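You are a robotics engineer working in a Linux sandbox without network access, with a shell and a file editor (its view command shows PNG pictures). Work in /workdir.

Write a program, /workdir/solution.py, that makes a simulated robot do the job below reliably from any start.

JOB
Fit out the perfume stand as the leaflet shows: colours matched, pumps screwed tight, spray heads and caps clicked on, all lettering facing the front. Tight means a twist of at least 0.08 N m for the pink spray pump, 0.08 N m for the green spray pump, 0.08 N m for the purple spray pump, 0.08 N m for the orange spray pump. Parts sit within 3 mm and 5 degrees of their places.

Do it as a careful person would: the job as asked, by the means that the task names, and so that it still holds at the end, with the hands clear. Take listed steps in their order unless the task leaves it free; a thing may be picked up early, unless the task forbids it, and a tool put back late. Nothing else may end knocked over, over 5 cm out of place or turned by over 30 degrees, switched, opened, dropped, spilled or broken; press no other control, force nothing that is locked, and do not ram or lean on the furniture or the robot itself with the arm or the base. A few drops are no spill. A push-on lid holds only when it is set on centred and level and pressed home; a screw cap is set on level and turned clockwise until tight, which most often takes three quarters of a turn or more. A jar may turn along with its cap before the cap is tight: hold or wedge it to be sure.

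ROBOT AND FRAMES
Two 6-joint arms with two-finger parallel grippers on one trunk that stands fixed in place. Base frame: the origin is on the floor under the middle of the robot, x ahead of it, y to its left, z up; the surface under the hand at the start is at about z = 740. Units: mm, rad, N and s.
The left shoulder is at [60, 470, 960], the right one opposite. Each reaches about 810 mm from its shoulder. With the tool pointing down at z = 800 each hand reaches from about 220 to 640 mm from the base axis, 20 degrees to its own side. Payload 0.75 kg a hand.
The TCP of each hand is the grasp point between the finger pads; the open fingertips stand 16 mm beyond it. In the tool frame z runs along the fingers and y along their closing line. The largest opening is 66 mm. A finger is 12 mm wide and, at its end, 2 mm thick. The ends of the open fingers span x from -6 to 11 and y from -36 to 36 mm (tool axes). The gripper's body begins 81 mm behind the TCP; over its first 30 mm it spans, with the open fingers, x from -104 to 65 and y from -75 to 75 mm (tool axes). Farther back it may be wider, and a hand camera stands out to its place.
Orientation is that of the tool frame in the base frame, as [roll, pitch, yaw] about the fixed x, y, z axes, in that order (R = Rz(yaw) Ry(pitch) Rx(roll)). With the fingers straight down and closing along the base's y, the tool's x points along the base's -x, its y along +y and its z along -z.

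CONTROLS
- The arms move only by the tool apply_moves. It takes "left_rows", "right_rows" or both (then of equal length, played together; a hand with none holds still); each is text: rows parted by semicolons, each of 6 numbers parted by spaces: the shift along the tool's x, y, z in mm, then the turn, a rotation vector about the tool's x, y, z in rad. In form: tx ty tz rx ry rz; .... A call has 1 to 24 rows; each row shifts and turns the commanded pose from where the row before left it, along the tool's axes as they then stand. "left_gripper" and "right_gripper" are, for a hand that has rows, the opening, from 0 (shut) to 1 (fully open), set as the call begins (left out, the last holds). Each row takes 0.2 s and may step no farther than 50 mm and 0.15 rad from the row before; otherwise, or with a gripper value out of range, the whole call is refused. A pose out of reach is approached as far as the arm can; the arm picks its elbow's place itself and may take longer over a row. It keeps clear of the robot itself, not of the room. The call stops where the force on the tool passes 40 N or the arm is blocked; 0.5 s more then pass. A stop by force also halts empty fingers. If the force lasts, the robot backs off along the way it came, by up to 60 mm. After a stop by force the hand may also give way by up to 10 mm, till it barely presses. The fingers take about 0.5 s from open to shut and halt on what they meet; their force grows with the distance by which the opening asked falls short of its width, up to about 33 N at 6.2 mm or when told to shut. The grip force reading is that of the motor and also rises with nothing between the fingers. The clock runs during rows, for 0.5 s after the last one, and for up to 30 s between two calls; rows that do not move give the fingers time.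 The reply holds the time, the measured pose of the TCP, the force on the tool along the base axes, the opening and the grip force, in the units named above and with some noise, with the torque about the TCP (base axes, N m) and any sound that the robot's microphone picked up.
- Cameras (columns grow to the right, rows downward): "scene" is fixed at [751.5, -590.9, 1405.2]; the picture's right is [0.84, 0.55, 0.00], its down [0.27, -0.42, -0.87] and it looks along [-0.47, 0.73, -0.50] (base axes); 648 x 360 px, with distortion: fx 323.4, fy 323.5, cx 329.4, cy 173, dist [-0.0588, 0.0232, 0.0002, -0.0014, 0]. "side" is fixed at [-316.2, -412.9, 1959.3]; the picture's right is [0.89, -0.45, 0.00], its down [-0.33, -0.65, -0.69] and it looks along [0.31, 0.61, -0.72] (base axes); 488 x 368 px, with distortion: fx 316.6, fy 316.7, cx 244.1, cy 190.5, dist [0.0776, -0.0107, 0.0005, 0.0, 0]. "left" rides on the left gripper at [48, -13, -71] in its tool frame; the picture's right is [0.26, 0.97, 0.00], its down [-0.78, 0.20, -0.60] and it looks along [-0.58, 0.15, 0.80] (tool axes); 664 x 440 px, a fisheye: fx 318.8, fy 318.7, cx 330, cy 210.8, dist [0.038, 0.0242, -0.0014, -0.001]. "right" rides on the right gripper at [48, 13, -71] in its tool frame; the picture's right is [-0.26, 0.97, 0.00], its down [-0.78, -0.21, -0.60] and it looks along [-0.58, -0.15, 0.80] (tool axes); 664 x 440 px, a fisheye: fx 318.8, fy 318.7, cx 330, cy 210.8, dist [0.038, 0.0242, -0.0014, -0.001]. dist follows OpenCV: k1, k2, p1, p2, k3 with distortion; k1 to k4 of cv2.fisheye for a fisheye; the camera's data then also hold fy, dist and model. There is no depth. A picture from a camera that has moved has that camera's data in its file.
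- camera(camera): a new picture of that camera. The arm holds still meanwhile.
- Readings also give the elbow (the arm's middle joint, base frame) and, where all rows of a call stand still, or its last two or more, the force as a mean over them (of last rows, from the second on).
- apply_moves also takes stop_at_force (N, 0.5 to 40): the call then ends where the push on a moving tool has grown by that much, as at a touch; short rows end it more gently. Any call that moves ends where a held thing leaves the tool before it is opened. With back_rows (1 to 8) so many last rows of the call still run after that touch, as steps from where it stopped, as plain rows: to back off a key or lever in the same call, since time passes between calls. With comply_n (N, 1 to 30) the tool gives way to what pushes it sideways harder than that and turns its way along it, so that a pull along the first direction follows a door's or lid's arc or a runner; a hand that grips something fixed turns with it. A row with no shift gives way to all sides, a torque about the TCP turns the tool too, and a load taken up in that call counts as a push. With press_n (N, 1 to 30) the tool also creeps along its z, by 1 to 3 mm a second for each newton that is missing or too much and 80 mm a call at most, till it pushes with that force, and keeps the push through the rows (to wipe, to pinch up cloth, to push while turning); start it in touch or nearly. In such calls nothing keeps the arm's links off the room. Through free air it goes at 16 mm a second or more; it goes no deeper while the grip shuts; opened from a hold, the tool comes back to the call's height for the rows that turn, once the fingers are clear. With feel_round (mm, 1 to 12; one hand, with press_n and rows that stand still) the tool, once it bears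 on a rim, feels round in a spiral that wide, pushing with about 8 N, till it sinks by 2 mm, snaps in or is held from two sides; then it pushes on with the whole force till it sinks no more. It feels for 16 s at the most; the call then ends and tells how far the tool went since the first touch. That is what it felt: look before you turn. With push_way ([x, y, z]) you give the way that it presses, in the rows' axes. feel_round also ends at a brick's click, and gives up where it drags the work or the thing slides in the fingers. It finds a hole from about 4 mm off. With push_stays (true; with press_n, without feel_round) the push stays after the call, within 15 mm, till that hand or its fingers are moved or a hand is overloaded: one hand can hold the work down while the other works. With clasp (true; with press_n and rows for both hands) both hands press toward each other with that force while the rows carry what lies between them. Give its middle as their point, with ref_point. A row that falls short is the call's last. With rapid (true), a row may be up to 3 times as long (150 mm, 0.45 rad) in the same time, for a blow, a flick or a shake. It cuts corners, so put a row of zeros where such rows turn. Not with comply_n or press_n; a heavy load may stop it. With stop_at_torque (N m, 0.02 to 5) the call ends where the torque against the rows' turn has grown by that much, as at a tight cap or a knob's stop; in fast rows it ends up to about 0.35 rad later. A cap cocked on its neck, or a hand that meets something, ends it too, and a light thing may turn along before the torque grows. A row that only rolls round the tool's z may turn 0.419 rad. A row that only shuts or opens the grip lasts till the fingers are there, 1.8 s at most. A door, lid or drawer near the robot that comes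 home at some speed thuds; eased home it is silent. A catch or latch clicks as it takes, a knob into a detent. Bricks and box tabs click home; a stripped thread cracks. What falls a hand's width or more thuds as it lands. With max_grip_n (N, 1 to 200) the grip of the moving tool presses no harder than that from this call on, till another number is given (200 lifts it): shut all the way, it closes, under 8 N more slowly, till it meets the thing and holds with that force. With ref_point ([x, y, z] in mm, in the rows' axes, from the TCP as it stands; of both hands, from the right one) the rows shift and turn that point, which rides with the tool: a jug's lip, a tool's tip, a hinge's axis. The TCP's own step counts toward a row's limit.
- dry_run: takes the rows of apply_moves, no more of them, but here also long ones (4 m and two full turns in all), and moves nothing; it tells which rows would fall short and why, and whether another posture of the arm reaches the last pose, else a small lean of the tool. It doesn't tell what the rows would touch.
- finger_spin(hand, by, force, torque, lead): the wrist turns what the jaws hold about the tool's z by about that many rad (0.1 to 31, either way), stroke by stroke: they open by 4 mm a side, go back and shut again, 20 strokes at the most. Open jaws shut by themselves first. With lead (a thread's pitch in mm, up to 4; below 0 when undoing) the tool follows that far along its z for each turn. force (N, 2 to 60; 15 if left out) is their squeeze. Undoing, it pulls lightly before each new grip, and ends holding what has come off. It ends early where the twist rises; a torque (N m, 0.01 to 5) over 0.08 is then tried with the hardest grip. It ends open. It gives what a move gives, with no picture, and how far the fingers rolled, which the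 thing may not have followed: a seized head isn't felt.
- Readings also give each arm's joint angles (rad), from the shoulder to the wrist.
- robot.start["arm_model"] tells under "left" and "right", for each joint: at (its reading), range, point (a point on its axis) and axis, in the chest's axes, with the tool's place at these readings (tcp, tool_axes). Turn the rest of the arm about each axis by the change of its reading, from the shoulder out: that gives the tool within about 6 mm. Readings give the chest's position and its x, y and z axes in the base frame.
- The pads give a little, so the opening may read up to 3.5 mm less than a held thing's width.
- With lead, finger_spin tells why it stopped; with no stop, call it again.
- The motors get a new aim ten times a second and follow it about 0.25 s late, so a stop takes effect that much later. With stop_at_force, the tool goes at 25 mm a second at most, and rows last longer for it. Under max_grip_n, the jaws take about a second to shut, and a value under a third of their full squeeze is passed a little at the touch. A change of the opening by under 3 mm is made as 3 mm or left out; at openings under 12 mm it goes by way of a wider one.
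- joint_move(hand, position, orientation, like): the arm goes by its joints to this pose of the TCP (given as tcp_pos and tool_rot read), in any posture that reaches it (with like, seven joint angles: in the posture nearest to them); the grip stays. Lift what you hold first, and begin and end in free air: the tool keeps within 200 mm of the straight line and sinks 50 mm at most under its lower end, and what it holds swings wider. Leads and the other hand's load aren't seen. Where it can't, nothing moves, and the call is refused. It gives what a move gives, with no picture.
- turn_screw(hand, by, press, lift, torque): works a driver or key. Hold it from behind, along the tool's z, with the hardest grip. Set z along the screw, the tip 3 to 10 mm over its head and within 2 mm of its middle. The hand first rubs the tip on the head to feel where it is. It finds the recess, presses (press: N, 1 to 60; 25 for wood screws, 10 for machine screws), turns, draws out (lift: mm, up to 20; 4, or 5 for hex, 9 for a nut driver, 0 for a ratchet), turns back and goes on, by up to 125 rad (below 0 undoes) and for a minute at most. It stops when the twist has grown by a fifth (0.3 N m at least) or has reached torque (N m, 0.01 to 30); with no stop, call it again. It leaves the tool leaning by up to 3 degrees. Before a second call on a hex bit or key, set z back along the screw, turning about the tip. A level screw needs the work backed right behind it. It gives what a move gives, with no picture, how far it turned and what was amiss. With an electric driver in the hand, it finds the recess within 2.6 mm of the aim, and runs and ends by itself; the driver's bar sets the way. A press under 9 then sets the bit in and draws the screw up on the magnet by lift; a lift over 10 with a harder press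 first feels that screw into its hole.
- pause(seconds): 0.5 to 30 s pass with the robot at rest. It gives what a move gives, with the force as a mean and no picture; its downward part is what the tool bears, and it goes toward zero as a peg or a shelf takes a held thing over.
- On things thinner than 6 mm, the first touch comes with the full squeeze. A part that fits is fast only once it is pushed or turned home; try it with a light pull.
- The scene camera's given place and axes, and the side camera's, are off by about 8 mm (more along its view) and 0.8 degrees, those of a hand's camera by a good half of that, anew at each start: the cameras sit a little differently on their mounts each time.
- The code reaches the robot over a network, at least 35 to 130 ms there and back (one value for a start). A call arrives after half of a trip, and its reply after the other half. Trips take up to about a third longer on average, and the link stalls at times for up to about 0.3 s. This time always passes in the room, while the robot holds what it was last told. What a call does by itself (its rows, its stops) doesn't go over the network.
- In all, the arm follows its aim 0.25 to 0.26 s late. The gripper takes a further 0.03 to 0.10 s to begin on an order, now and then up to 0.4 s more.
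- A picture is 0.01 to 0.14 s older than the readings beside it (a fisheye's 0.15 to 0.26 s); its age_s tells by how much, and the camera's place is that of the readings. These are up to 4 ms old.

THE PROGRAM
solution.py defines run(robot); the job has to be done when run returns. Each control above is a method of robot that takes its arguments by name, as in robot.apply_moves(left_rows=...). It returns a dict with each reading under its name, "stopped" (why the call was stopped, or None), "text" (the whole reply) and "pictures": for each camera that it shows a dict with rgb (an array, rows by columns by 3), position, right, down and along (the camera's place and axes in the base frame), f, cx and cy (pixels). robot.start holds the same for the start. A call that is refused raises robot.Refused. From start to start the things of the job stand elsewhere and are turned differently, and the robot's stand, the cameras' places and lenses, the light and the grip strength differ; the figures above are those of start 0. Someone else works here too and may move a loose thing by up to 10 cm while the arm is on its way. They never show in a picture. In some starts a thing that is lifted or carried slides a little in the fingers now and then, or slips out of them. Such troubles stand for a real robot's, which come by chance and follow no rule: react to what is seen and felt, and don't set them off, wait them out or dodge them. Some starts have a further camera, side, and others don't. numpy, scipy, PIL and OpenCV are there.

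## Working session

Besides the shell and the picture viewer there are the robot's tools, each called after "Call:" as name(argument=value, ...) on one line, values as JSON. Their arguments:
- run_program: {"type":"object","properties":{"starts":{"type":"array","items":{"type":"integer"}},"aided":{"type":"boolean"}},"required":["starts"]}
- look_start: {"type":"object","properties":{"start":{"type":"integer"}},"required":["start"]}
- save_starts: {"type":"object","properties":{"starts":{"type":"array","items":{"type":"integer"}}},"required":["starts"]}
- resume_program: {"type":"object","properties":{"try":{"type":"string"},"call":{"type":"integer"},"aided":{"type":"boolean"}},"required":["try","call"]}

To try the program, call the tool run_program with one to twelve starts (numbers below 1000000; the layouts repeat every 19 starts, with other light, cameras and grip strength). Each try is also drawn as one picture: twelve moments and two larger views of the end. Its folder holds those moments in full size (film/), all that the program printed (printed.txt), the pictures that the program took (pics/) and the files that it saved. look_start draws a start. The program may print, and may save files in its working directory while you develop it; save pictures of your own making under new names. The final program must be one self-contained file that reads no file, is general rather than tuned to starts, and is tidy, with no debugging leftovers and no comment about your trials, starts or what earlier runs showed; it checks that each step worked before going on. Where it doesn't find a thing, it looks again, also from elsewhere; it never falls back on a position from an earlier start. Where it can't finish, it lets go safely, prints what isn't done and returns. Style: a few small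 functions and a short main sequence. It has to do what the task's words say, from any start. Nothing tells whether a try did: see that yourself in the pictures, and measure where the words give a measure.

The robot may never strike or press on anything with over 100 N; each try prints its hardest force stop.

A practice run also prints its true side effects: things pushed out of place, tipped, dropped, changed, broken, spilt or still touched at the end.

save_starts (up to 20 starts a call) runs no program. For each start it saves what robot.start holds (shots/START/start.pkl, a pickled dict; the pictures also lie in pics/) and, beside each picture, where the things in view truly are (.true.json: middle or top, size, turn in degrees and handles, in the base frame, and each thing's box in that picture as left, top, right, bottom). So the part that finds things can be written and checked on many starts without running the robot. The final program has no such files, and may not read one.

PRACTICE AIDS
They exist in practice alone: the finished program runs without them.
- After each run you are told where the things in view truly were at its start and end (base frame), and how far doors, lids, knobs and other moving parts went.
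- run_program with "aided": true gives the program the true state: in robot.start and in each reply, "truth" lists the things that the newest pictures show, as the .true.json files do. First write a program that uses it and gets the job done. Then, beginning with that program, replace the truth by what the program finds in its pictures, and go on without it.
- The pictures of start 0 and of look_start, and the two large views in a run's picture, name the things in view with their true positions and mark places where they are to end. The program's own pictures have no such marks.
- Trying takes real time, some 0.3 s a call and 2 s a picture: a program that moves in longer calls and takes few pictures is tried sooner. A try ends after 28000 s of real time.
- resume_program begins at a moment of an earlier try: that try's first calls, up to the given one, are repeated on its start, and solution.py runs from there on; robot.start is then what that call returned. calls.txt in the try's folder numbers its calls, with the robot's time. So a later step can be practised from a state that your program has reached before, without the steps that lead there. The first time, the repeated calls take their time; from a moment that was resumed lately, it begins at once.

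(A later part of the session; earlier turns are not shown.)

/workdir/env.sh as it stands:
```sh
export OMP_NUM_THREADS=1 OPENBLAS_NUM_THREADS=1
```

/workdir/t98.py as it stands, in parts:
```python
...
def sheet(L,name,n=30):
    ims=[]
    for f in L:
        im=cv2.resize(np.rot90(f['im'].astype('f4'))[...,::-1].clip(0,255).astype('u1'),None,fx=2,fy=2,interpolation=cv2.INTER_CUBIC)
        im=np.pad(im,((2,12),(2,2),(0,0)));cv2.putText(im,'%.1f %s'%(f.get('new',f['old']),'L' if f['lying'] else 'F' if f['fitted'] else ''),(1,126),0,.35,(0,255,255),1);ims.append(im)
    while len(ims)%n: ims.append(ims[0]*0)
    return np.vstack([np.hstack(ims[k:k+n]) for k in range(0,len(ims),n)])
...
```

Call:
run_program(starts=[300,301,302,303,304,305,306,307,308,309,310,311])

```text
start 300: the program ran to its end; ended at 1617 s after 1079 calls; force stops 0; side effects: none; picture: runs/035_start300/film.png
truly, at the start (base frame, mm): tester stand middle [512.0, 140.0, 755.0], turned -105.0 degrees; pink perfume bottle middle [572.0, 391.0, 783.0], turned 131.0 degrees; green perfume bottle middle [436.0, 464.0, 783.0], turned -70.0 degrees; purple perfume bottle middle [637.0, 382.0, 756.0], turned -100.0 degrees; orange perfume bottle middle [465.0, 341.0, 783.0], turned 143.0 degrees; name plate middle [395.0, 396.0, 760.0], turned -83.0 degrees; pink spray pump middle [540.0, -88.0, 791.0], turned -90.0 degrees; pink spray head middle [381.0, -197.0, 755.0], turned -116.0 degrees; pink perfume cap middle [465.0, -133.0, 767.0], turned -90.0 degrees; green spray pump middle [540.0, -178.0, 791.0], turned -90.0 degrees; green spray head middle [400.0, -43.0, 755.0], turned -90.0 degrees; green perfume cap middle [465.0, -88.0, 767.0], turned -90.0 degrees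; purple spray pump middle [540.0, -43.0, 791.0], turned -90.0 degrees; purple spray head middle [400.0, -133.0, 755.0], turned -90.0 degrees; purple perfume cap middle [465.0, -178.0, 767.0], turned -90.0 degrees; orange spray pump middle [540.0, -133.0, 791.0], turned -90.0 degrees
truly, at the end (base frame, mm): tester stand middle [512.0, 140.0, 755.0], turned -105.0 degrees; pink perfume bottle middle [544.0, 220.0, 785.0], turned -105.0 degrees; green perfume bottle middle [529.0, 165.0, 785.0], turned -105.0 degrees; purple perfume bottle middle [515.0, 109.0, 785.0], turned -105.0 degrees; orange perfume bottle middle [500.0, 54.0, 785.0], turned -105.0 degrees; name plate middle [484.0, 148.0, 772.0], turned -105.0 degrees; pink spray pump middle [544.0, 220.0, 798.0], turned 61.0 degrees; pink perfume cap middle [544.0, 220.0, 829.0], turned -44.0 degrees; green spray pump middle [529.0, 165.0, 798.0], turned 136.0 degrees; green perfume cap middle [529.0, 165.0, 829.0], turned 20.0 degrees; purple spray pump middle [515.0, 109.0, 798.0], turned 59.0 degrees; purple perfume cap middle [515.0, 109.0, 829.0], turned -44.0 degrees; orange spray pump middle [500.0, 54.0, 798.0], turned 135.0 degrees; orange perfume cap middle [500.0, 54.0, 829.0], turned -101.0 degrees; bottle board middle [478.0, 407.0, 748.0], turned -83.0 degrees; blue towel middle [476.0, -586.0, 745.0], its own corners [[470.0, -641.0, 748.0], [341.0, -755.0, 743.0], [583.0, -757.0, 743.0], [629.0, -459.0, 743.0]], 72% lying open
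things are not as they seemed
the purple bottle does not go into its seat
the purple bottle does not go into its seat
the purple head does not go into its seat
Not done: nothing

start 301: the program ran to its end; ended at 1042 s after 665 calls; force stops 0; side effects: none; picture: runs/035_start301/film.png
truly, at the start (base frame, mm): tester stand middle [308.0, -8.0, 755.0], turned -116.0 degrees; pink perfume bottle middle [464.0, 306.0, 775.0], turned 167.0 degrees; green perfume bottle middle [303.0, 296.0, 783.0], turned -20.0 degrees; purple perfume bottle middle [374.0, 259.0, 783.0], turned 75.0 degrees; orange perfume bottle middle [305.0, 205.0, 783.0], turned -97.0 degrees; name plate middle [235.0, 240.0, 760.0], turned -90.0 degrees; pink spray pump middle [390.0, -237.0, 791.0], turned -90.0 degrees; pink spray head middle [250.0, -327.0, 755.0], turned -90.0 degrees; pink perfume cap middle [315.0, -282.0, 767.0], turned -90.0 degrees; green spray pump middle [390.0, -327.0, 791.0], turned -90.0 degrees; green spray head middle [250.0, -192.0, 755.0], turned -90.0 degrees; green perfume cap middle [315.0, -237.0, 767.0], turned -90.0 degrees; purple spray pump middle [390.0, -192.0, 791.0], turned -90.0 degrees; purple spray head middle [250.0, -282.0, 755.0], turned -90.0 degrees; purple perfume cap middle [316.0, -344.0, 761.0], turned 166.0 degrees; orange spray pump middle [390.0, -282.0, 791.0], turned -90.0 degrees
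truly, at the end (base frame, mm): tester stand middle [308.0, -8.0, 755.0], turned -116.0 degrees; pink perfume bottle middle [354.0, 65.0, 785.0], turned -116.0 degrees; green perfume bottle middle [330.0, 13.0, 785.0], turned -116.0 degrees; purple perfume bottle middle [305.0, -38.0, 785.0], turned -116.0 degrees; orange perfume bottle middle [281.0, -90.0, 785.0], turned -116.0 degrees; name plate middle [282.0, 5.0, 772.0], turned -116.0 degrees; pink spray pump middle [354.0, 65.0, 798.0], turned 127.0 degrees; pink perfume cap middle [354.0, 65.0, 829.0], turned -113.0 degrees; green spray pump middle [330.0, 13.0, 798.0], turned 127.0 degrees; green perfume cap middle [330.0, 13.0, 829.0], turned -82.0 degrees; purple spray pump middle [305.0, -38.0, 798.0], turned 118.0 degrees; purple perfume cap middle [305.0, -38.0, 829.0], turned -173.0 degrees; orange spray pump middle [281.0, -90.0, 798.0], turned 128.0 degrees; orange perfume cap middle [281.0, -90.0, 829.0], turned -79.0 degrees; pump board middle [322.0, -263.0, 771.0], turned -89.0 degrees; blue towel middle [326.0, -736.0, 745.0], its own corners [[321.0, -791.0, 748.0], [191.0, -905.0, 743.0], [433.0, -907.0, 743.0], [479.0, -609.0, 743.0]], 72% lying open
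Not done: nothing

start 302: the program ran to its end; ended at 1100 s after 723 calls; force stops 0; side effects: none; picture: runs/035_start302/film.png
truly, at the start (base frame, mm): tester stand middle [318.0, 84.0, 755.0], turned -101.0 degrees; pink perfume bottle middle [493.0, 362.0, 775.0], turned -12.0 degrees; green perfume bottle middle [298.0, 381.0, 783.0], turned -101.0 degrees; purple perfume bottle middle [462.0, 231.0, 756.0], turned -135.0 degrees; orange perfume bottle middle [302.0, 311.0, 783.0], turned -94.0 degrees; name plate middle [230.0, 342.0, 760.0], turned -87.0 degrees; pink spray pump middle [390.0, -138.0, 791.0], turned -90.0 degrees; pink spray head middle [250.0, -228.0, 755.0], turned -90.0 degrees; pink perfume cap middle [315.0, -183.0, 767.0], turned -90.0 degrees; green spray pump middle [390.0, -228.0, 791.0], turned -90.0 degrees; green spray head middle [250.0, -93.0, 755.0], turned -90.0 degrees; green perfume cap middle [315.0, -138.0, 767.0], turned -90.0 degrees; purple spray pump middle [390.0, -93.0, 791.0], turned -90.0 degrees; purple spray head middle [250.0, -183.0, 755.0], turned -90.0 degrees; purple perfume cap middle [302.0, -246.0, 761.0], turned -165.0 degrees; orange spray pump middle [390.0, -183.0, 791.0], turned -90.0 degrees
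truly, at the end (base frame, mm): tester stand middle [318.0, 84.0, 755.0], turned -101.0 degrees; pink perfume bottle middle [345.0, 165.0, 785.0], turned -101.0 degrees; green perfume bottle middle [334.0, 110.0, 785.0], turned -101.0 degrees; purple perfume bottle middle [323.0, 54.0, 785.0], turned -101.0 degrees; orange perfume bottle middle [312.0, -3.0, 785.0], turned -101.0 degrees; name plate middle [289.0, 90.0, 772.0], turned -101.0 degrees; pink perfume cap middle [345.0, 165.0, 829.0], turned -116.0 degrees; green spray pump middle [334.0, 110.0, 798.0], turned 166.0 degrees; green perfume cap middle [334.0, 110.0, 829.0], turned -117.0 degrees; purple perfume cap middle [323.0, 54.0, 829.0], turned -165.0 degrees; orange spray pump middle [312.0, -3.0, 798.0], turned 105.0 degrees; orange perfume cap middle [312.0, -3.0, 829.0], turned -80.0 degrees; blue towel middle [326.0, -636.0, 745.0], its own corners [[320.0, -691.0, 748.0], [191.0, -805.0, 743.0], [433.0, -807.0, 743.0], [479.0, -509.0, 743.0]], 72% lying open; bottle board middle [315.0, 347.0, 748.0], turned -87.0 degrees; pump board middle [319.0, -162.0, 771.0], turned -90.0 degrees; mask brush middle [405.0, -874.0, 814.0], turned -90.0 degrees
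Not done: nothing

start 303: the program ran to its end; ended at 1228 s after 788 calls; force stops 1, the hardest at 40 N; side effects: none; picture: runs/035_start303/film.png
truly, at the start (base frame, mm): tester stand middle [344.0, -81.0, 755.0], turned 159.0 degrees; pink perfume bottle middle [472.0, 82.0, 775.0], turned 165.0 degrees; green perfume bottle middle [327.0, 84.0, 756.0], turned 82.0 degrees; purple perfume bottle middle [510.0, 283.0, 756.0], turned -69.0 degrees; orange perfume bottle middle [336.0, 240.0, 783.0], turned 128.0 degrees; name plate middle [263.0, 215.0, 760.0], turned -95.0 degrees; pink spray pump middle [433.0, -278.0, 791.0], turned -89.0 degrees; pink spray head middle [294.0, -371.0, 755.0], turned -89.0 degrees; pink perfume cap middle [358.0, -325.0, 767.0], turned -89.0 degrees; green spray pump middle [434.0, -368.0, 791.0], turned -89.0 degrees; green spray head middle [283.0, -228.0, 755.0], turned -137.0 degrees; green perfume cap middle [358.0, -280.0, 767.0], turned -89.0 degrees; purple spray pump middle [432.0, -233.0, 791.0], turned -89.0 degrees; purple spray head middle [293.0, -326.0, 755.0], turned -89.0 degrees; purple perfume cap middle [359.0, -370.0, 767.0], turned -89.0 degrees; orange spray pump middle [433.0, -323.0, 791.0], turned -89.0 degrees
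truly, at the end (base frame, mm): tester stand middle [344.0, -80.0, 755.0], turned 159.0 degrees; pink perfume bottle middle [420.0, -122.0, 785.0], turned 159.0 degrees; green perfume bottle middle [367.0, -100.0, 785.0], turned 158.0 degrees; purple perfume bottle middle [314.0, -79.0, 785.0], turned 159.0 degrees; orange perfume bottle middle [261.0, -59.0, 785.0], turned 159.0 degrees; name plate middle [355.0, -53.0, 772.0], turned 159.0 degrees; pink spray pump middle [420.0, -122.0, 798.0], turned 110.0 degrees; pink perfume cap middle [420.0, -122.0, 829.0], turned -103.0 degrees; green spray pump middle [367.0, -100.0, 798.0], turned 127.0 degrees; green perfume cap middle [367.0, -100.0, 829.0], turned -69.0 degrees; purple spray pump middle [314.0, -79.0, 798.0], turned 115.0 degrees; purple perfume cap middle [314.0, -79.0, 829.0], turned -53.0 degrees; orange spray pump middle [261.0, -59.0, 798.0], turned 123.0 degrees; orange perfume cap middle [261.0, -59.0, 829.0], turned -175.0 degrees; pump board middle [360.0, -302.0, 771.0], turned -89.0 degrees; bottle board middle [346.0, 209.0, 748.0], turned -95.0 degrees
the right hand did not get to its place
Not done: nothing

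start 304: the program ran to its end; ended at 1158 s after 701 calls; force stops 0; side effects: none; picture: runs/035_start304/film.png
truly, at the start (base frame, mm): tester stand middle [395.0, 93.0, 755.0], turned 110.0 degrees; pink perfume bottle middle [543.0, 400.0, 775.0], turned -121.0 degrees; green perfume bottle middle [356.0, 369.0, 783.0], turned -77.0 degrees; purple perfume bottle middle [480.0, 330.0, 783.0], turned 9.0 degrees; orange perfume bottle middle [368.0, 310.0, 783.0], turned -134.0 degrees; name plate middle [315.0, 358.0, 760.0], turned -91.0 degrees; pink spray pump middle [490.0, -138.0, 791.0], turned -90.0 degrees; pink spray head middle [350.0, -228.0, 755.0], turned -90.0 degrees; pink perfume cap middle [415.0, -183.0, 767.0], turned -90.0 degrees; green spray pump middle [490.0, -228.0, 791.0], turned -90.0 degrees; green spray head middle [350.0, -93.0, 755.0], turned -90.0 degrees; green perfume cap middle [415.0, -138.0, 767.0], turned -90.0 degrees; purple spray pump middle [490.0, -93.0, 791.0], turned -90.0 degrees; purple spray head middle [350.0, -182.0, 755.0], turned -90.0 degrees; purple perfume cap middle [415.0, -228.0, 767.0], turned -90.0 degrees; orange spray pump middle [490.0, -183.0, 791.0], turned -90.0 degrees
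truly, at the end (base frame, mm): tester stand middle [395.0, 93.0, 755.0], turned 110.0 degrees; pink perfume bottle middle [413.0, 8.0, 785.0], turned 109.0 degrees; green perfume bottle middle [394.0, 63.0, 785.0], turned 110.0 degrees; purple perfume bottle middle [375.0, 116.0, 785.0], turned 110.0 degrees; orange perfume bottle middle [356.0, 169.0, 785.0], turned 108.0 degrees; name plate middle [422.0, 103.0, 772.0], turned 110.0 degrees; pink spray pump middle [413.0, 8.0, 798.0], turned 110.0 degrees; pink perfume cap middle [413.0, 8.0, 829.0], turned -94.0 degrees; green spray pump middle [394.0, 63.0, 798.0], turned 125.0 degrees; green perfume cap middle [394.0, 63.0, 829.0], turned -115.0 degrees; purple spray pump middle [375.0, 116.0, 798.0], turned 132.0 degrees; purple perfume cap middle [375.0, 116.0, 829.0], turned -9.0 degrees; orange spray pump middle [356.0, 169.0, 798.0], turned 171.0 degrees; orange perfume cap middle [356.0, 169.0, 829.0], turned -18.0 degrees; bottle board middle [398.0, 357.0, 748.0], turned -91.0 degrees; blue towel middle [426.0, -636.0, 745.0], its own corners [[420.0, -691.0, 748.0], [291.0, -805.0, 743.0], [533.0, -807.0, 743.0], [579.0, -509.0, 743.0]], 72% lying open
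the left arm was stopped in row 2 (left hand): the held thing left the tool; the commanded pose is now the measured one
Not done: nothing

start 305: the program ran to its end; ended at 1118 s after 736 calls; force stops 0; side effects: none; picture: runs/035_start305/film.png
truly, at the start (base frame, mm): tester stand middle [416.0, 142.0, 755.0], turned -108.0 degrees; pink perfume bottle middle [561.0, 455.0, 775.0], turned 112.0 degrees; green perfume bottle middle [415.0, 447.0, 783.0], turned -123.0 degrees; purple perfume bottle middle [453.0, 357.0, 783.0], turned -132.0 degrees; orange perfume bottle middle [346.0, 313.0, 783.0], turned -26.0 degrees; name plate middle [277.0, 388.0, 760.0], turned -95.0 degrees; pink spray pump middle [440.0, -88.0, 791.0], turned -90.0 degrees; pink spray head middle [300.0, -178.0, 755.0], turned -90.0 degrees; pink perfume cap middle [365.0, -133.0, 767.0], turned -90.0 degrees; green spray pump middle [440.0, -178.0, 791.0], turned -90.0 degrees; green spray head middle [300.0, -43.0, 755.0], turned -90.0 degrees; green perfume cap middle [365.0, -88.0, 767.0], turned -90.0 degrees; purple spray pump middle [440.0, -43.0, 791.0], turned -90.0 degrees; purple spray head middle [300.0, -132.0, 755.0], turned -90.0 degrees; purple perfume cap middle [365.0, -178.0, 767.0], turned -90.0 degrees; orange spray pump middle [440.0, -133.0, 791.0], turned -90.0 degrees
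truly, at the end (base frame, mm): tester stand middle [416.0, 142.0, 755.0], turned -108.0 degrees; pink perfume bottle middle [452.0, 219.0, 785.0], turned -108.0 degrees; green perfume bottle middle [435.0, 166.0, 785.0], turned -108.0 degrees; purple perfume bottle middle [417.0, 112.0, 785.0], turned -108.0 degrees; orange perfume bottle middle [399.0, 58.0, 785.0], turned -108.0 degrees; name plate middle [388.0, 151.0, 772.0], turned -109.0 degrees; pink spray pump middle [452.0, 219.0, 798.0], turned 88.0 degrees; pink perfume cap middle [452.0, 219.0, 829.0], turned -98.0 degrees; green spray pump middle [435.0, 166.0, 798.0], turned 163.0 degrees; green perfume cap middle [435.0, 166.0, 829.0], turned -68.0 degrees; purple spray pump middle [417.0, 112.0, 798.0], turned 99.0 degrees; purple perfume cap middle [417.0, 112.0, 829.0], turned -15.0 degrees; orange spray pump middle [399.0, 58.0, 798.0], turned 105.0 degrees; orange perfume cap middle [399.0, 58.0, 829.0], turned -86.0 degrees; blue towel middle [376.0, -586.0, 745.0], its own corners [[370.0, -641.0, 748.0], [241.0, -755.0, 743.0], [483.0, -757.0, 743.0], [529.0, -459.0, 743.0]], 72% lying open; bottle board middle [361.0, 381.0, 748.0], turned -95.0 degrees
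the pink head is not where it was
Not done: nothing

start 306: the program ran to its end; ended at 1365 s after 852 calls; force stops 0; side effects: none; picture: runs/035_start306/film.png
truly, at the start (base frame, mm): tester stand middle [498.0, 53.0, 755.0], turned 85.0 degrees; pink perfume bottle middle [642.0, 319.0, 775.0], turned -38.0 degrees; green perfume bottle middle [379.0, 408.0, 756.0], turned 121.0 degrees; purple perfume bottle middle [544.0, 229.0, 783.0], turned -68.0 degrees; orange perfume bottle middle [447.0, 219.0, 783.0], turned -4.0 degrees; name plate middle [361.0, 269.0, 760.0], turned -89.0 degrees; pink spray pump middle [540.0, -187.0, 791.0], turned -90.0 degrees; pink spray head middle [400.0, -277.0, 755.0], turned -90.0 degrees; pink perfume cap middle [465.0, -232.0, 767.0], turned -90.0 degrees; green spray pump middle [540.0, -277.0, 791.0], turned -90.0 degrees; green spray head middle [400.0, -142.0, 755.0], turned -90.0 degrees; green perfume cap middle [465.0, -187.0, 767.0], turned -90.0 degrees; purple spray pump middle [540.0, -142.0, 791.0], turned -90.0 degrees; purple spray head middle [400.0, -232.0, 755.0], turned -90.0 degrees; purple perfume cap middle [481.0, -294.0, 761.0], turned 149.0 degrees; orange spray pump middle [540.0, -232.0, 791.0], turned -90.0 degrees
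truly, at the end (base frame, mm): tester stand middle [498.0, 52.0, 755.0], turned 85.0 degrees; pink perfume bottle middle [479.0, -32.0, 785.0], turned 84.0 degrees; green perfume bottle middle [484.0, 25.0, 785.0], turned 85.0 degrees; purple perfume bottle middle [490.0, 81.0, 785.0], turned 85.0 degrees; orange perfume bottle middle [494.0, 138.0, 785.0], turned 85.0 degrees; name plate middle [527.0, 49.0, 772.0], turned 85.0 degrees; pink spray pump middle [479.0, -32.0, 798.0], turned 101.0 degrees; pink perfume cap middle [479.0, -32.0, 829.0], turned -101.0 degrees; green spray pump middle [484.0, 25.0, 798.0], turned 161.0 degrees; green perfume cap middle [484.0, 25.0, 829.0], turned -111.0 degrees; purple spray pump middle [490.0, 81.0, 798.0], turned 144.0 degrees; purple perfume cap middle [490.0, 81.0, 829.0], turned -3.0 degrees; orange spray pump middle [494.0, 138.0, 798.0], turned 179.0 degrees; orange perfume cap middle [494.0, 138.0, 829.0], turned -35.0 degrees; blue towel middle [476.0, -686.0, 745.0], its own corners [[471.0, -741.0, 748.0], [341.0, -855.0, 743.0], [583.0, -857.0, 743.0], [629.0, -558.0, 743.0]], 72% lying open; bottle board middle [446.0, 271.0, 748.0], turned -88.0 degrees
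Not done: nothing

start 307: the program ran to its end; ended at 1088 s after 698 calls; force stops 0; side effects: none; picture: runs/035_start307/film.png
truly, at the start (base frame, mm): tester stand middle [323.0, -9.0, 755.0], turned -113.0 degrees; pink perfume bottle middle [481.0, 287.0, 775.0], turned 153.0 degrees; green perfume bottle middle [269.0, 273.0, 783.0], turned 46.0 degrees; purple perfume bottle middle [394.0, 189.0, 783.0], turned -95.0 degrees; orange perfume bottle middle [248.0, 102.0, 756.0], turned -22.0 degrees; name plate middle [235.0, 231.0, 760.0], turned -86.0 degrees; pink spray pump middle [390.0, -238.0, 791.0], turned -90.0 degrees; pink spray head middle [249.0, -346.0, 755.0], turned -115.0 degrees; pink perfume cap middle [315.0, -283.0, 767.0], turned -90.0 degrees; green spray pump middle [390.0, -328.0, 791.0], turned -90.0 degrees; green spray head middle [250.0, -193.0, 755.0], turned -90.0 degrees; green perfume cap middle [315.0, -238.0, 767.0], turned -90.0 degrees; purple spray pump middle [390.0, -193.0, 791.0], turned -90.0 degrees; purple spray head middle [250.0, -283.0, 755.0], turned -90.0 degrees; purple perfume cap middle [315.0, -328.0, 767.0], turned -90.0 degrees; orange spray pump middle [390.0, -283.0, 791.0], turned -90.0 degrees
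truly, at the end (base frame, mm): tester stand middle [323.0, -9.0, 755.0], turned -113.0 degrees; pink perfume bottle middle [367.0, 65.0, 785.0], turned -114.0 degrees; green perfume bottle middle [344.0, 12.0, 785.0], turned -113.0 degrees; purple perfume bottle middle [323.0, -40.0, 785.0], turned -113.0 degrees; orange perfume bottle middle [300.0, -92.0, 785.0], turned -114.0 degrees; name plate middle [297.0, 2.0, 772.0], turned -114.0 degrees; pink spray pump middle [367.0, 65.0, 798.0], turned 123.0 degrees; pink perfume cap middle [367.0, 65.0, 829.0], turned -141.0 degrees; green spray pump middle [344.0, 12.0, 798.0], turned 130.0 degrees; green perfume cap middle [344.0, 12.0, 829.0], turned -75.0 degrees; purple perfume cap middle [323.0, -40.0, 829.0], turned -53.0 degrees; orange spray pump middle [300.0, -92.0, 798.0], turned 130.0 degrees; orange perfume cap middle [300.0, -92.0, 829.0], turned -75.0 degrees; pump board middle [318.0, -261.0, 771.0], turned -90.0 degrees; blue towel middle [326.0, -736.0, 745.0], its own corners [[320.0, -791.0, 748.0], [191.0, -905.0, 743.0], [433.0, -907.0, 743.0], [479.0, -609.0, 743.0]], 72% lying open; bottle board middle [319.0, 238.0, 748.0], turned -86.0 degrees
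Not done: nothing

start 308: the program ran to its end; ended at 1575 s after 952 calls; force stops 1, the hardest at 52 N; side effects: none; picture: runs/035_start308/film.png
truly, at the start (base frame, mm): tester stand middle [320.0, -74.0, 755.0], turned -90.0 degrees; pink perfume bottle middle [411.0, 70.0, 775.0], turned -166.0 degrees; green perfume bottle middle [344.0, 259.0, 783.0], turned 49.0 degrees; purple perfume bottle middle [397.0, 147.0, 783.0], turned -95.0 degrees; orange perfume bottle middle [298.0, 179.0, 783.0], turned -176.0 degrees; name plate middle [216.0, 220.0, 760.0], turned -98.0 degrees; pink spray pump middle [375.0, -290.0, 791.0], turned -93.0 degrees; pink spray head middle [231.0, -373.0, 755.0], turned -93.0 degrees; pink perfume cap middle [298.0, -331.0, 767.0], turned -93.0 degrees; green spray pump middle [371.0, -380.0, 791.0], turned -93.0 degrees; green spray head middle [237.0, -238.0, 755.0], turned -93.0 degrees; green perfume cap middle [300.0, -286.0, 767.0], turned -93.0 degrees; purple spray pump middle [377.0, -245.0, 791.0], turned -93.0 degrees; purple spray head middle [233.0, -328.0, 755.0], turned -93.0 degrees; purple perfume cap middle [296.0, -376.0, 767.0], turned -93.0 degrees; orange spray pump middle [373.0, -335.0, 791.0], turned -93.0 degrees
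truly, at the end (base frame, mm): tester stand middle [323.0, -77.0, 755.0], turned -91.0 degrees; pink perfume bottle middle [336.0, 8.0, 785.0], turned -93.0 degrees; green perfume bottle middle [334.0, -49.0, 785.0], turned -91.0 degrees; purple perfume bottle middle [333.0, -106.0, 785.0], turned -92.0 degrees; orange perfume bottle middle [332.0, -163.0, 785.0], turned -93.0 degrees; name plate middle [294.0, -77.0, 772.0], turned -92.0 degrees; pink spray pump middle [336.0, 8.0, 798.0], turned 114.0 degrees; pink perfume cap middle [336.0, 8.0, 829.0], turned -86.0 degrees; green spray pump middle [334.0, -49.0, 798.0], turned 133.0 degrees; green perfume cap middle [334.0, -49.0, 829.0], turned -71.0 degrees; purple spray pump middle [333.0, -106.0, 798.0], turned 113.0 degrees; purple perfume cap middle [333.0, -106.0, 829.0], turned -36.0 degrees; orange spray pump middle [332.0, -163.0, 798.0], turned 113.0 degrees; orange perfume cap middle [332.0, -163.0, 829.0], turned -101.0 degrees; pump board middle [302.0, -310.0, 771.0], turned -93.0 degrees; blue towel middle [326.0, -786.0, 745.0], its own corners [[320.0, -841.0, 748.0], [191.0, -955.0, 743.0], [433.0, -957.0, 743.0], [479.0, -659.0, 743.0]], 72% lying open
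the left arm was stopped in row 12 (left hand): the held thing left the tool; the commanded pose is now the measured one
the green bottle is not where it was
the purple bottle is not where it was
the left arm was stopped in row 8 (left hand): the force on the tool passed its limit at 52 N (the readings are from after the stop); the commanded pose is now the measured one
the green bottle does not go into its rest
the green bottle does not go into its rest
the left hand did not get to its place
the purple cap is not where it was
Not done: nothing

start 309: the program ran to its end; ended at 1304 s after 809 calls; force stops 0; side effects: none; picture: runs/035_start309/film.png
truly, at the start (base frame, mm): tester stand middle [367.0, 44.0, 755.0], turned -95.0 degrees; pink perfume bottle middle [490.0, 370.0, 756.0], turned 100.0 degrees; green perfume bottle middle [280.0, 343.0, 783.0], turned -79.0 degrees; purple perfume bottle middle [424.0, 235.0, 783.0], turned 143.0 degrees; orange perfume bottle middle [278.0, 187.0, 756.0], turned -24.0 degrees; name plate middle [236.0, 309.0, 760.0], turned -90.0 degrees; pink spray pump middle [384.0, -175.0, 791.0], turned -88.0 degrees; pink spray head middle [236.0, -276.0, 755.0], turned -38.0 degrees; pink perfume cap middle [311.0, -222.0, 767.0], turned -88.0 degrees; green spray pump middle [387.0, -265.0, 791.0], turned -88.0 degrees; green spray head middle [243.0, -134.0, 755.0], turned -88.0 degrees; green perfume cap middle [309.0, -177.0, 767.0], turned -88.0 degrees; purple spray pump middle [383.0, -130.0, 791.0], turned -88.0 degrees; purple spray head middle [246.0, -224.0, 755.0], turned -88.0 degrees; purple perfume cap middle [312.0, -267.0, 767.0], turned -88.0 degrees; orange spray pump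 middle [385.0, -220.0, 791.0], turned -88.0 degrees
truly, at the end (base frame, mm): tester stand middle [366.0, 44.0, 755.0], turned -95.0 degrees; pink perfume bottle middle [385.0, 129.0, 785.0], turned -95.0 degrees; green perfume bottle middle [380.0, 72.0, 785.0], turned -95.0 degrees; purple perfume bottle middle [375.0, 15.0, 785.0], turned -95.0 degrees; orange perfume bottle middle [371.0, -42.0, 785.0], turned -95.0 degrees; name plate middle [338.0, 47.0, 772.0], turned -95.0 degrees; pink spray pump middle [385.0, 129.0, 798.0], turned 170.0 degrees; pink spray head middle [385.0, 129.0, 835.0], turned -117.0 degrees; pink perfume cap middle [385.0, 129.0, 829.0], turned -127.0 degrees; green spray pump middle [380.0, 72.0, 798.0], turned 79.0 degrees; green perfume cap middle [380.0, 72.0, 829.0], turned -143.0 degrees; purple spray pump middle [375.0, 15.0, 798.0], turned 100.0 degrees; purple spray head middle [375.0, 15.0, 835.0], turned -156.0 degrees; purple perfume cap middle [375.0, 15.0, 829.0], turned -54.0 degrees; orange spray pump middle [371.0, -42.0, 798.0], turned 107.0 degrees; orange spray head middle [371.0, -42.0, 835.0], turned -109.0 degrees
the purple cap is not where it was
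Not done: nothing

start 310: the program ran to its end; ended at 1224 s after 792 calls; force stops 1, the hardest at 40 N; side effects: none; picture: runs/035_start310/film.png
truly, at the start (base frame, mm): tester stand middle [353.0, -57.0, 755.0], turned -86.0 degrees; pink perfume bottle middle [504.0, 207.0, 775.0], turned 107.0 degrees; green perfume bottle middle [297.0, 248.0, 783.0], turned 85.0 degrees; purple perfume bottle middle [484.0, 93.0, 756.0], turned 29.0 degrees; orange perfume bottle middle [335.0, 158.0, 783.0], turned -88.0 degrees; name plate middle [260.0, 181.0, 760.0], turned -81.0 degrees; pink spray pump middle [429.0, -287.0, 791.0], turned -93.0 degrees; pink spray head middle [284.0, -368.0, 755.0], turned -93.0 degrees; pink perfume cap middle [351.0, -327.0, 767.0], turned -93.0 degrees; green spray pump middle [423.0, -376.0, 791.0], turned -93.0 degrees; green spray head middle [291.0, -234.0, 755.0], turned -93.0 degrees; green perfume cap middle [354.0, -282.0, 767.0], turned -93.0 degrees; purple spray pump middle [431.0, -242.0, 791.0], turned -93.0 degrees; purple spray head middle [286.0, -324.0, 755.0], turned -93.0 degrees; purple perfume cap middle [331.0, -386.0, 761.0], turned -176.0 degrees; orange spray pump middle [426.0, -332.0, 791.0], turned -93.0 degrees
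truly, at the end (base frame, mm): tester stand middle [353.0, -57.0, 755.0], turned -86.0 degrees; pink perfume bottle middle [357.0, 29.0, 785.0], turned -86.0 degrees; green perfume bottle middle [362.0, -28.0, 785.0], turned -87.0 degrees; purple perfume bottle middle [365.0, -84.0, 785.0], turned -87.0 degrees; orange perfume bottle middle [369.0, -141.0, 785.0], turned -87.0 degrees; name plate middle [324.0, -59.0, 772.0], turned -86.0 degrees; pink spray pump middle [357.0, 29.0, 798.0], turned 117.0 degrees; pink perfume cap middle [357.0, 29.0, 829.0], turned -77.0 degrees; green spray pump middle [362.0, -28.0, 798.0], turned 136.0 degrees; green perfume cap middle [362.0, -28.0, 829.0], turned -73.0 degrees; purple spray pump middle [365.0, -84.0, 798.0], turned 92.0 degrees; purple perfume cap middle [365.0, -84.0, 829.0], turned 110.0 degrees; orange spray pump middle [369.0, -141.0, 798.0], turned 106.0 degrees; orange perfume cap middle [369.0, -141.0, 829.0], turned 110.0 degrees; pump board middle [354.0, -307.0, 771.0], turned -94.0 degrees; blue towel middle [376.0, -786.0, 745.0], its own corners [[370.0, -841.0, 748.0], [241.0, -955.0, 743.0], [483.0, -957.0, 743.0], [529.0, -659.0, 743.0]], 72% lying open
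the orange cap is not where it was
Not done: nothing

start 311: the program ran to its end; ended at 1560 s after 986 calls; force stops 0; side effects: none; picture: runs/035_start311/film.png
truly, at the start (base frame, mm): tester stand middle [413.0, 46.0, 755.0], turned -83.0 degrees; pink perfume bottle middle [519.0, 353.0, 783.0], turned 125.0 degrees; green perfume bottle middle [465.0, 271.0, 783.0], turned -88.0 degrees; purple perfume bottle middle [582.0, 318.0, 756.0], turned -136.0 degrees; orange perfume bottle middle [394.0, 267.0, 783.0], turned -74.0 degrees; name plate middle [335.0, 290.0, 760.0], turned -90.0 degrees; pink spray pump middle [488.0, -182.0, 791.0], turned -90.0 degrees; pink spray head middle [348.0, -271.0, 755.0], turned -90.0 degrees; pink perfume cap middle [413.0, -227.0, 767.0], turned -90.0 degrees; green spray pump middle [488.0, -272.0, 791.0], turned -90.0 degrees; green spray head middle [349.0, -136.0, 755.0], turned -90.0 degrees; green perfume cap middle [413.0, -182.0, 767.0], turned -90.0 degrees; purple spray pump middle [489.0, -137.0, 791.0], turned -90.0 degrees; purple spray head middle [348.0, -226.0, 755.0], turned -90.0 degrees; purple perfume cap middle [413.0, -272.0, 767.0], turned -90.0 degrees; orange spray pump middle [488.0, -227.0, 791.0], turned -90.0 degrees
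truly, at the end (base frame, mm): tester stand middle [413.0, 46.0, 755.0], turned -83.0 degrees; pink perfume bottle middle [414.0, 132.0, 785.0], turned -83.0 degrees; green perfume bottle middle [420.0, 75.0, 785.0], turned -83.0 degrees; purple perfume bottle middle [427.0, 19.0, 785.0], turned -84.0 degrees; orange perfume bottle middle [433.0, -38.0, 785.0], turned -83.0 degrees; name plate middle [384.0, 42.0, 772.0], turned -83.0 degrees; pink spray pump middle [414.0, 132.0, 798.0], turned 170.0 degrees; pink perfume cap middle [414.0, 132.0, 829.0], turned -113.0 degrees; green spray pump middle [420.0, 75.0, 798.0], turned 70.0 degrees; green perfume cap middle [420.0, 75.0, 829.0], turned -126.0 degrees; purple spray pump middle [427.0, 19.0, 798.0], turned 96.0 degrees; purple perfume cap middle [427.0, 19.0, 829.0], turned -128.0 degrees; orange spray pump middle [433.0, -38.0, 798.0], turned 111.0 degrees; orange perfume cap middle [433.0, -38.0, 829.0], turned -92.0 degrees; blue towel middle [426.0, -686.0, 745.0], its own corners [[420.0, -741.0, 748.0], [291.0, -855.0, 743.0], [533.0, -857.0, 743.0], [579.0, -559.0, 743.0]], 72% lying open; bottle board middle [420.0, 290.0, 748.0], turned -90.0 degrees
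things are not as they seemed
the orange bottle does not go into its seat
the left arm was stopped in row 2 (left hand): the held thing left the tool; the commanded pose is now the measured one
the left arm was stopped in row 1 (left hand): the held thing left the tool; the commanded pose is now the measured one
the right hand finds no free way
Not done: nothing
```

```bash
cd /workdir; ls runs/035_start309 runs/035_start309/film; ls runs/035_start309/pics | wc -l; ls runs/035_start309/pics | tail -4
```

```text
runs/035_start309:
calls.txt
film
film.png
pics
printed.txt
solution.py

runs/035_start309/film:
00_0s.png
01_36s.png
02_76s.png
03_147s.png
04_206s.png
05_291s.png
06_456s.png
07_629s.png
08_820s.png
09_966s.png
10_1129s.png
11_1304s.png
332
849_left.json
849_left.png
865_left.json
865_left.png
```

View /workdir/runs/035_start309/film.png

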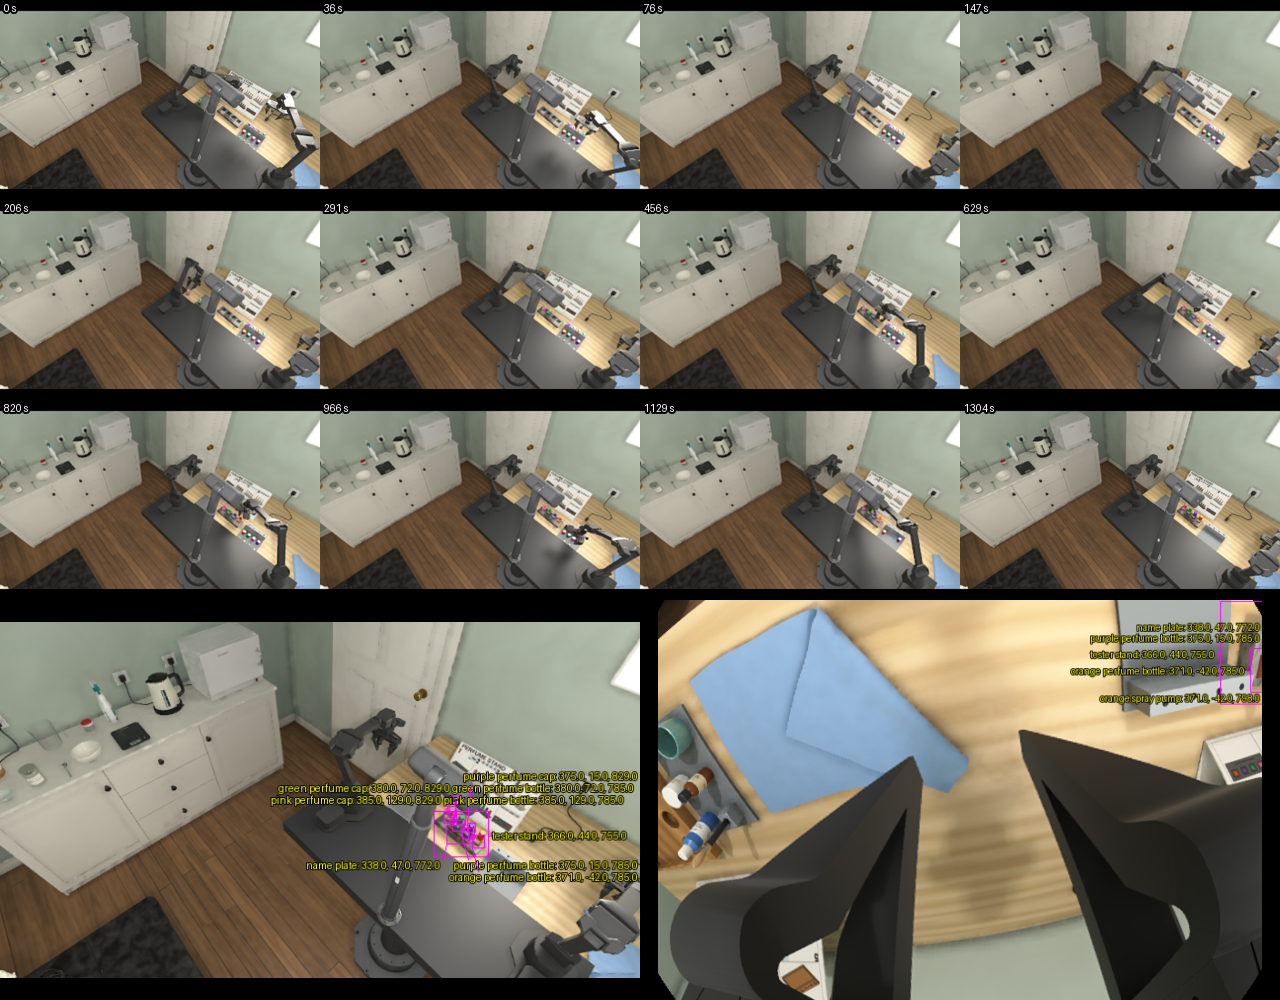

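```bash
cd /workdir && . ./env.sh && cat > ends.py <<'E'
import sys,glob,cv2,numpy as np
ims=[]
for d in sorted(glob.glob(f'runs/{sys.argv[1]}_start*')):
    f=sorted(glob.glob(d+'/pics/*.png'),key=lambda p:int(p.split('/')[-1].split('_')[0]))[-1]
    im=cv2.resize(cv2.rotate(cv2.imread(f),cv2.ROTATE_180),(498,330));cv2.putText(im,d[-3:],(5,20),0,.7,(0,0,255),2);ims.append(im)
while len(ims)%4: ims.append(ims[0]*0)
cv2.imwrite('v/ends.png',np.vstack([np.hstack(ims[k:k+4]) for k in range(0,len(ims),4)]))
E
python ends.py 035
```

```text
(no output)
```

View /workdir/v/ends.png

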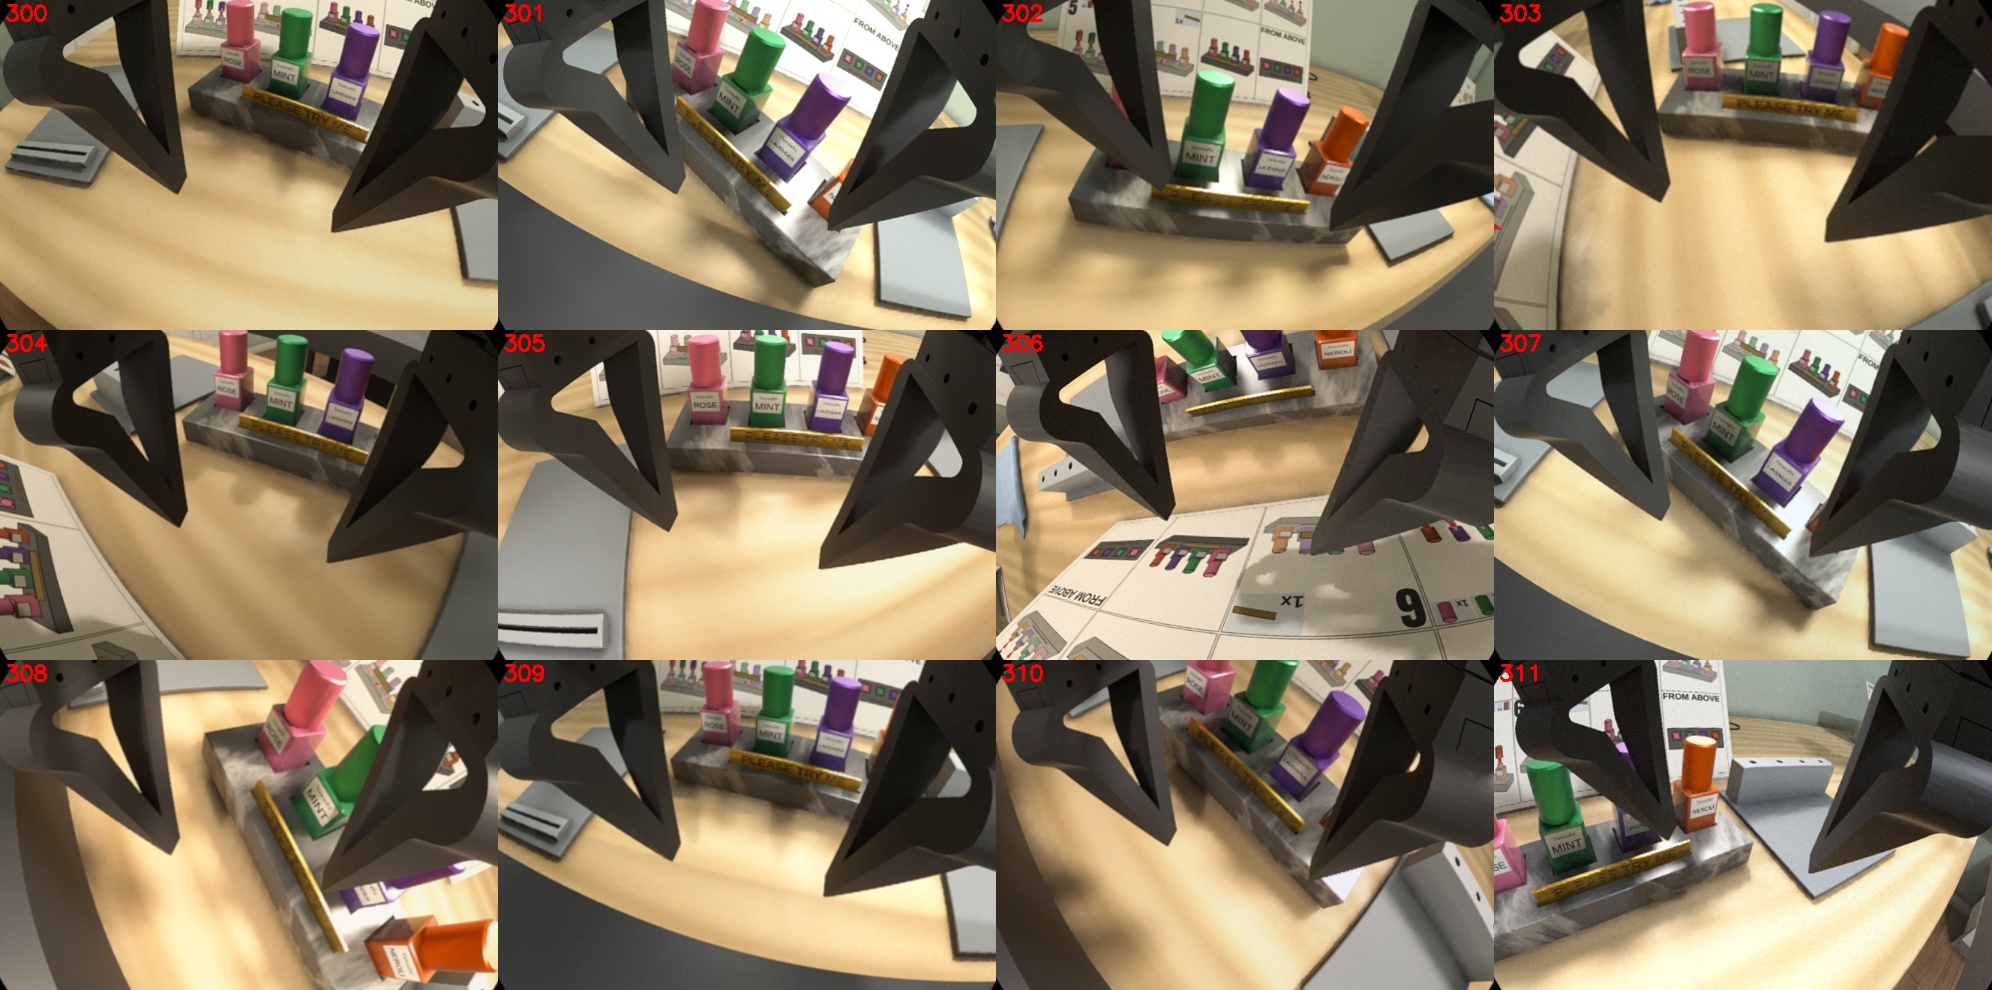

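```bash
cd /workdir && . ./env.sh && cat > sheet.py <<'E'
import sys,glob,cv2,numpy as np
d,a,b=sys.argv[1],int(sys.argv[2]),int(sys.argv[3]);n=int(sys.argv[4]) if len(sys.argv)>4 else 6
fs=sorted(glob.glob(f'runs/{d}/pics/*.png'),key=lambda p:int(p.split('/')[-1].split('_')[0]))
fs=[f for f in fs if not f.split('/')[-1].startswith('000')]
ims=[];W=1992//n
for i,f in list(enumerate(fs))[a:b]:
    im=cv2.resize(cv2.rotate(cv2.imread(f),cv2.ROTATE_180),(W,W*440//664),interpolation=cv2.INTER_AREA);cv2.putText(im,'%d %s'%(i,f.split('/')[-1][:-4]),(5,16),0,.5,(0,0,255),2);ims.append(im)
while len(ims)%n: ims.append(ims[0]*0)
cv2.imwrite('v/sheet.png',np.vstack([np.hstack(ims[k:k+n]) for k in range(0,len(ims),n)]))
E
python sheet.py 035_start308 28 76 8; head -5 runs/035_start308/calls.txt; cat runs/035_start308/pics/$(ls runs/035_start308/pics | grep json | sed -n 40p) | head -c 600
```

```text
1 1.6 s apply_moves
2 7.0 s apply_moves
3 8.2 s apply_moves
4 8.3 s camera
5 10.9 s apply_moves
{"position": [283.6, 2.8, 917.6], "right": [-0.2529, 0.9673, 0.019], "down": [0.766, 0.1882, 0.6146], "along": [0.5911, 0.17, -0.7885], "f": 318.8, "cx": 330.0, "cy": 210.8, "fy": 318.7, "dist": [0.038, 0.0242, -0.0014, -0.001], "model": "fisheye", "age_s": 0.196}
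```

View /workdir/v/sheet.png

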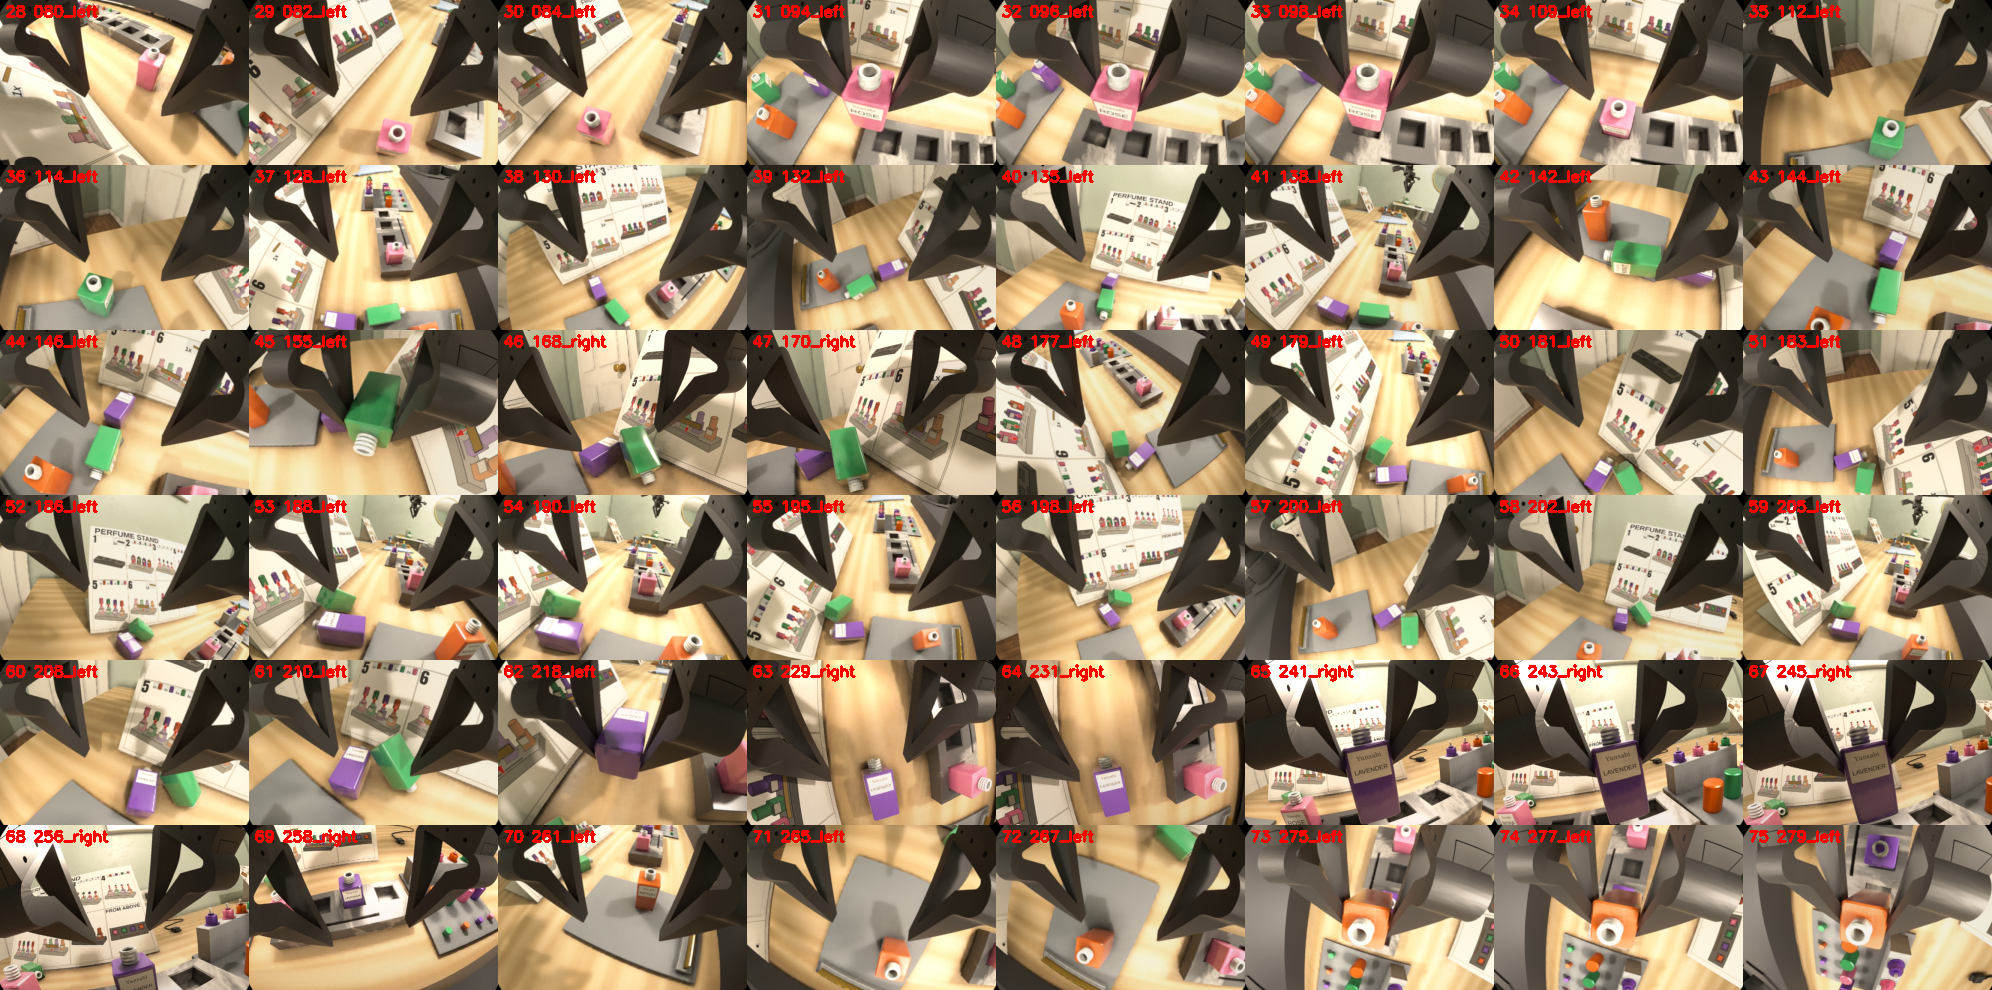

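```bash
cd /workdir && . ./env.sh && python sheet.py 035_start308 76 116 8
```

```text
(no output)
```

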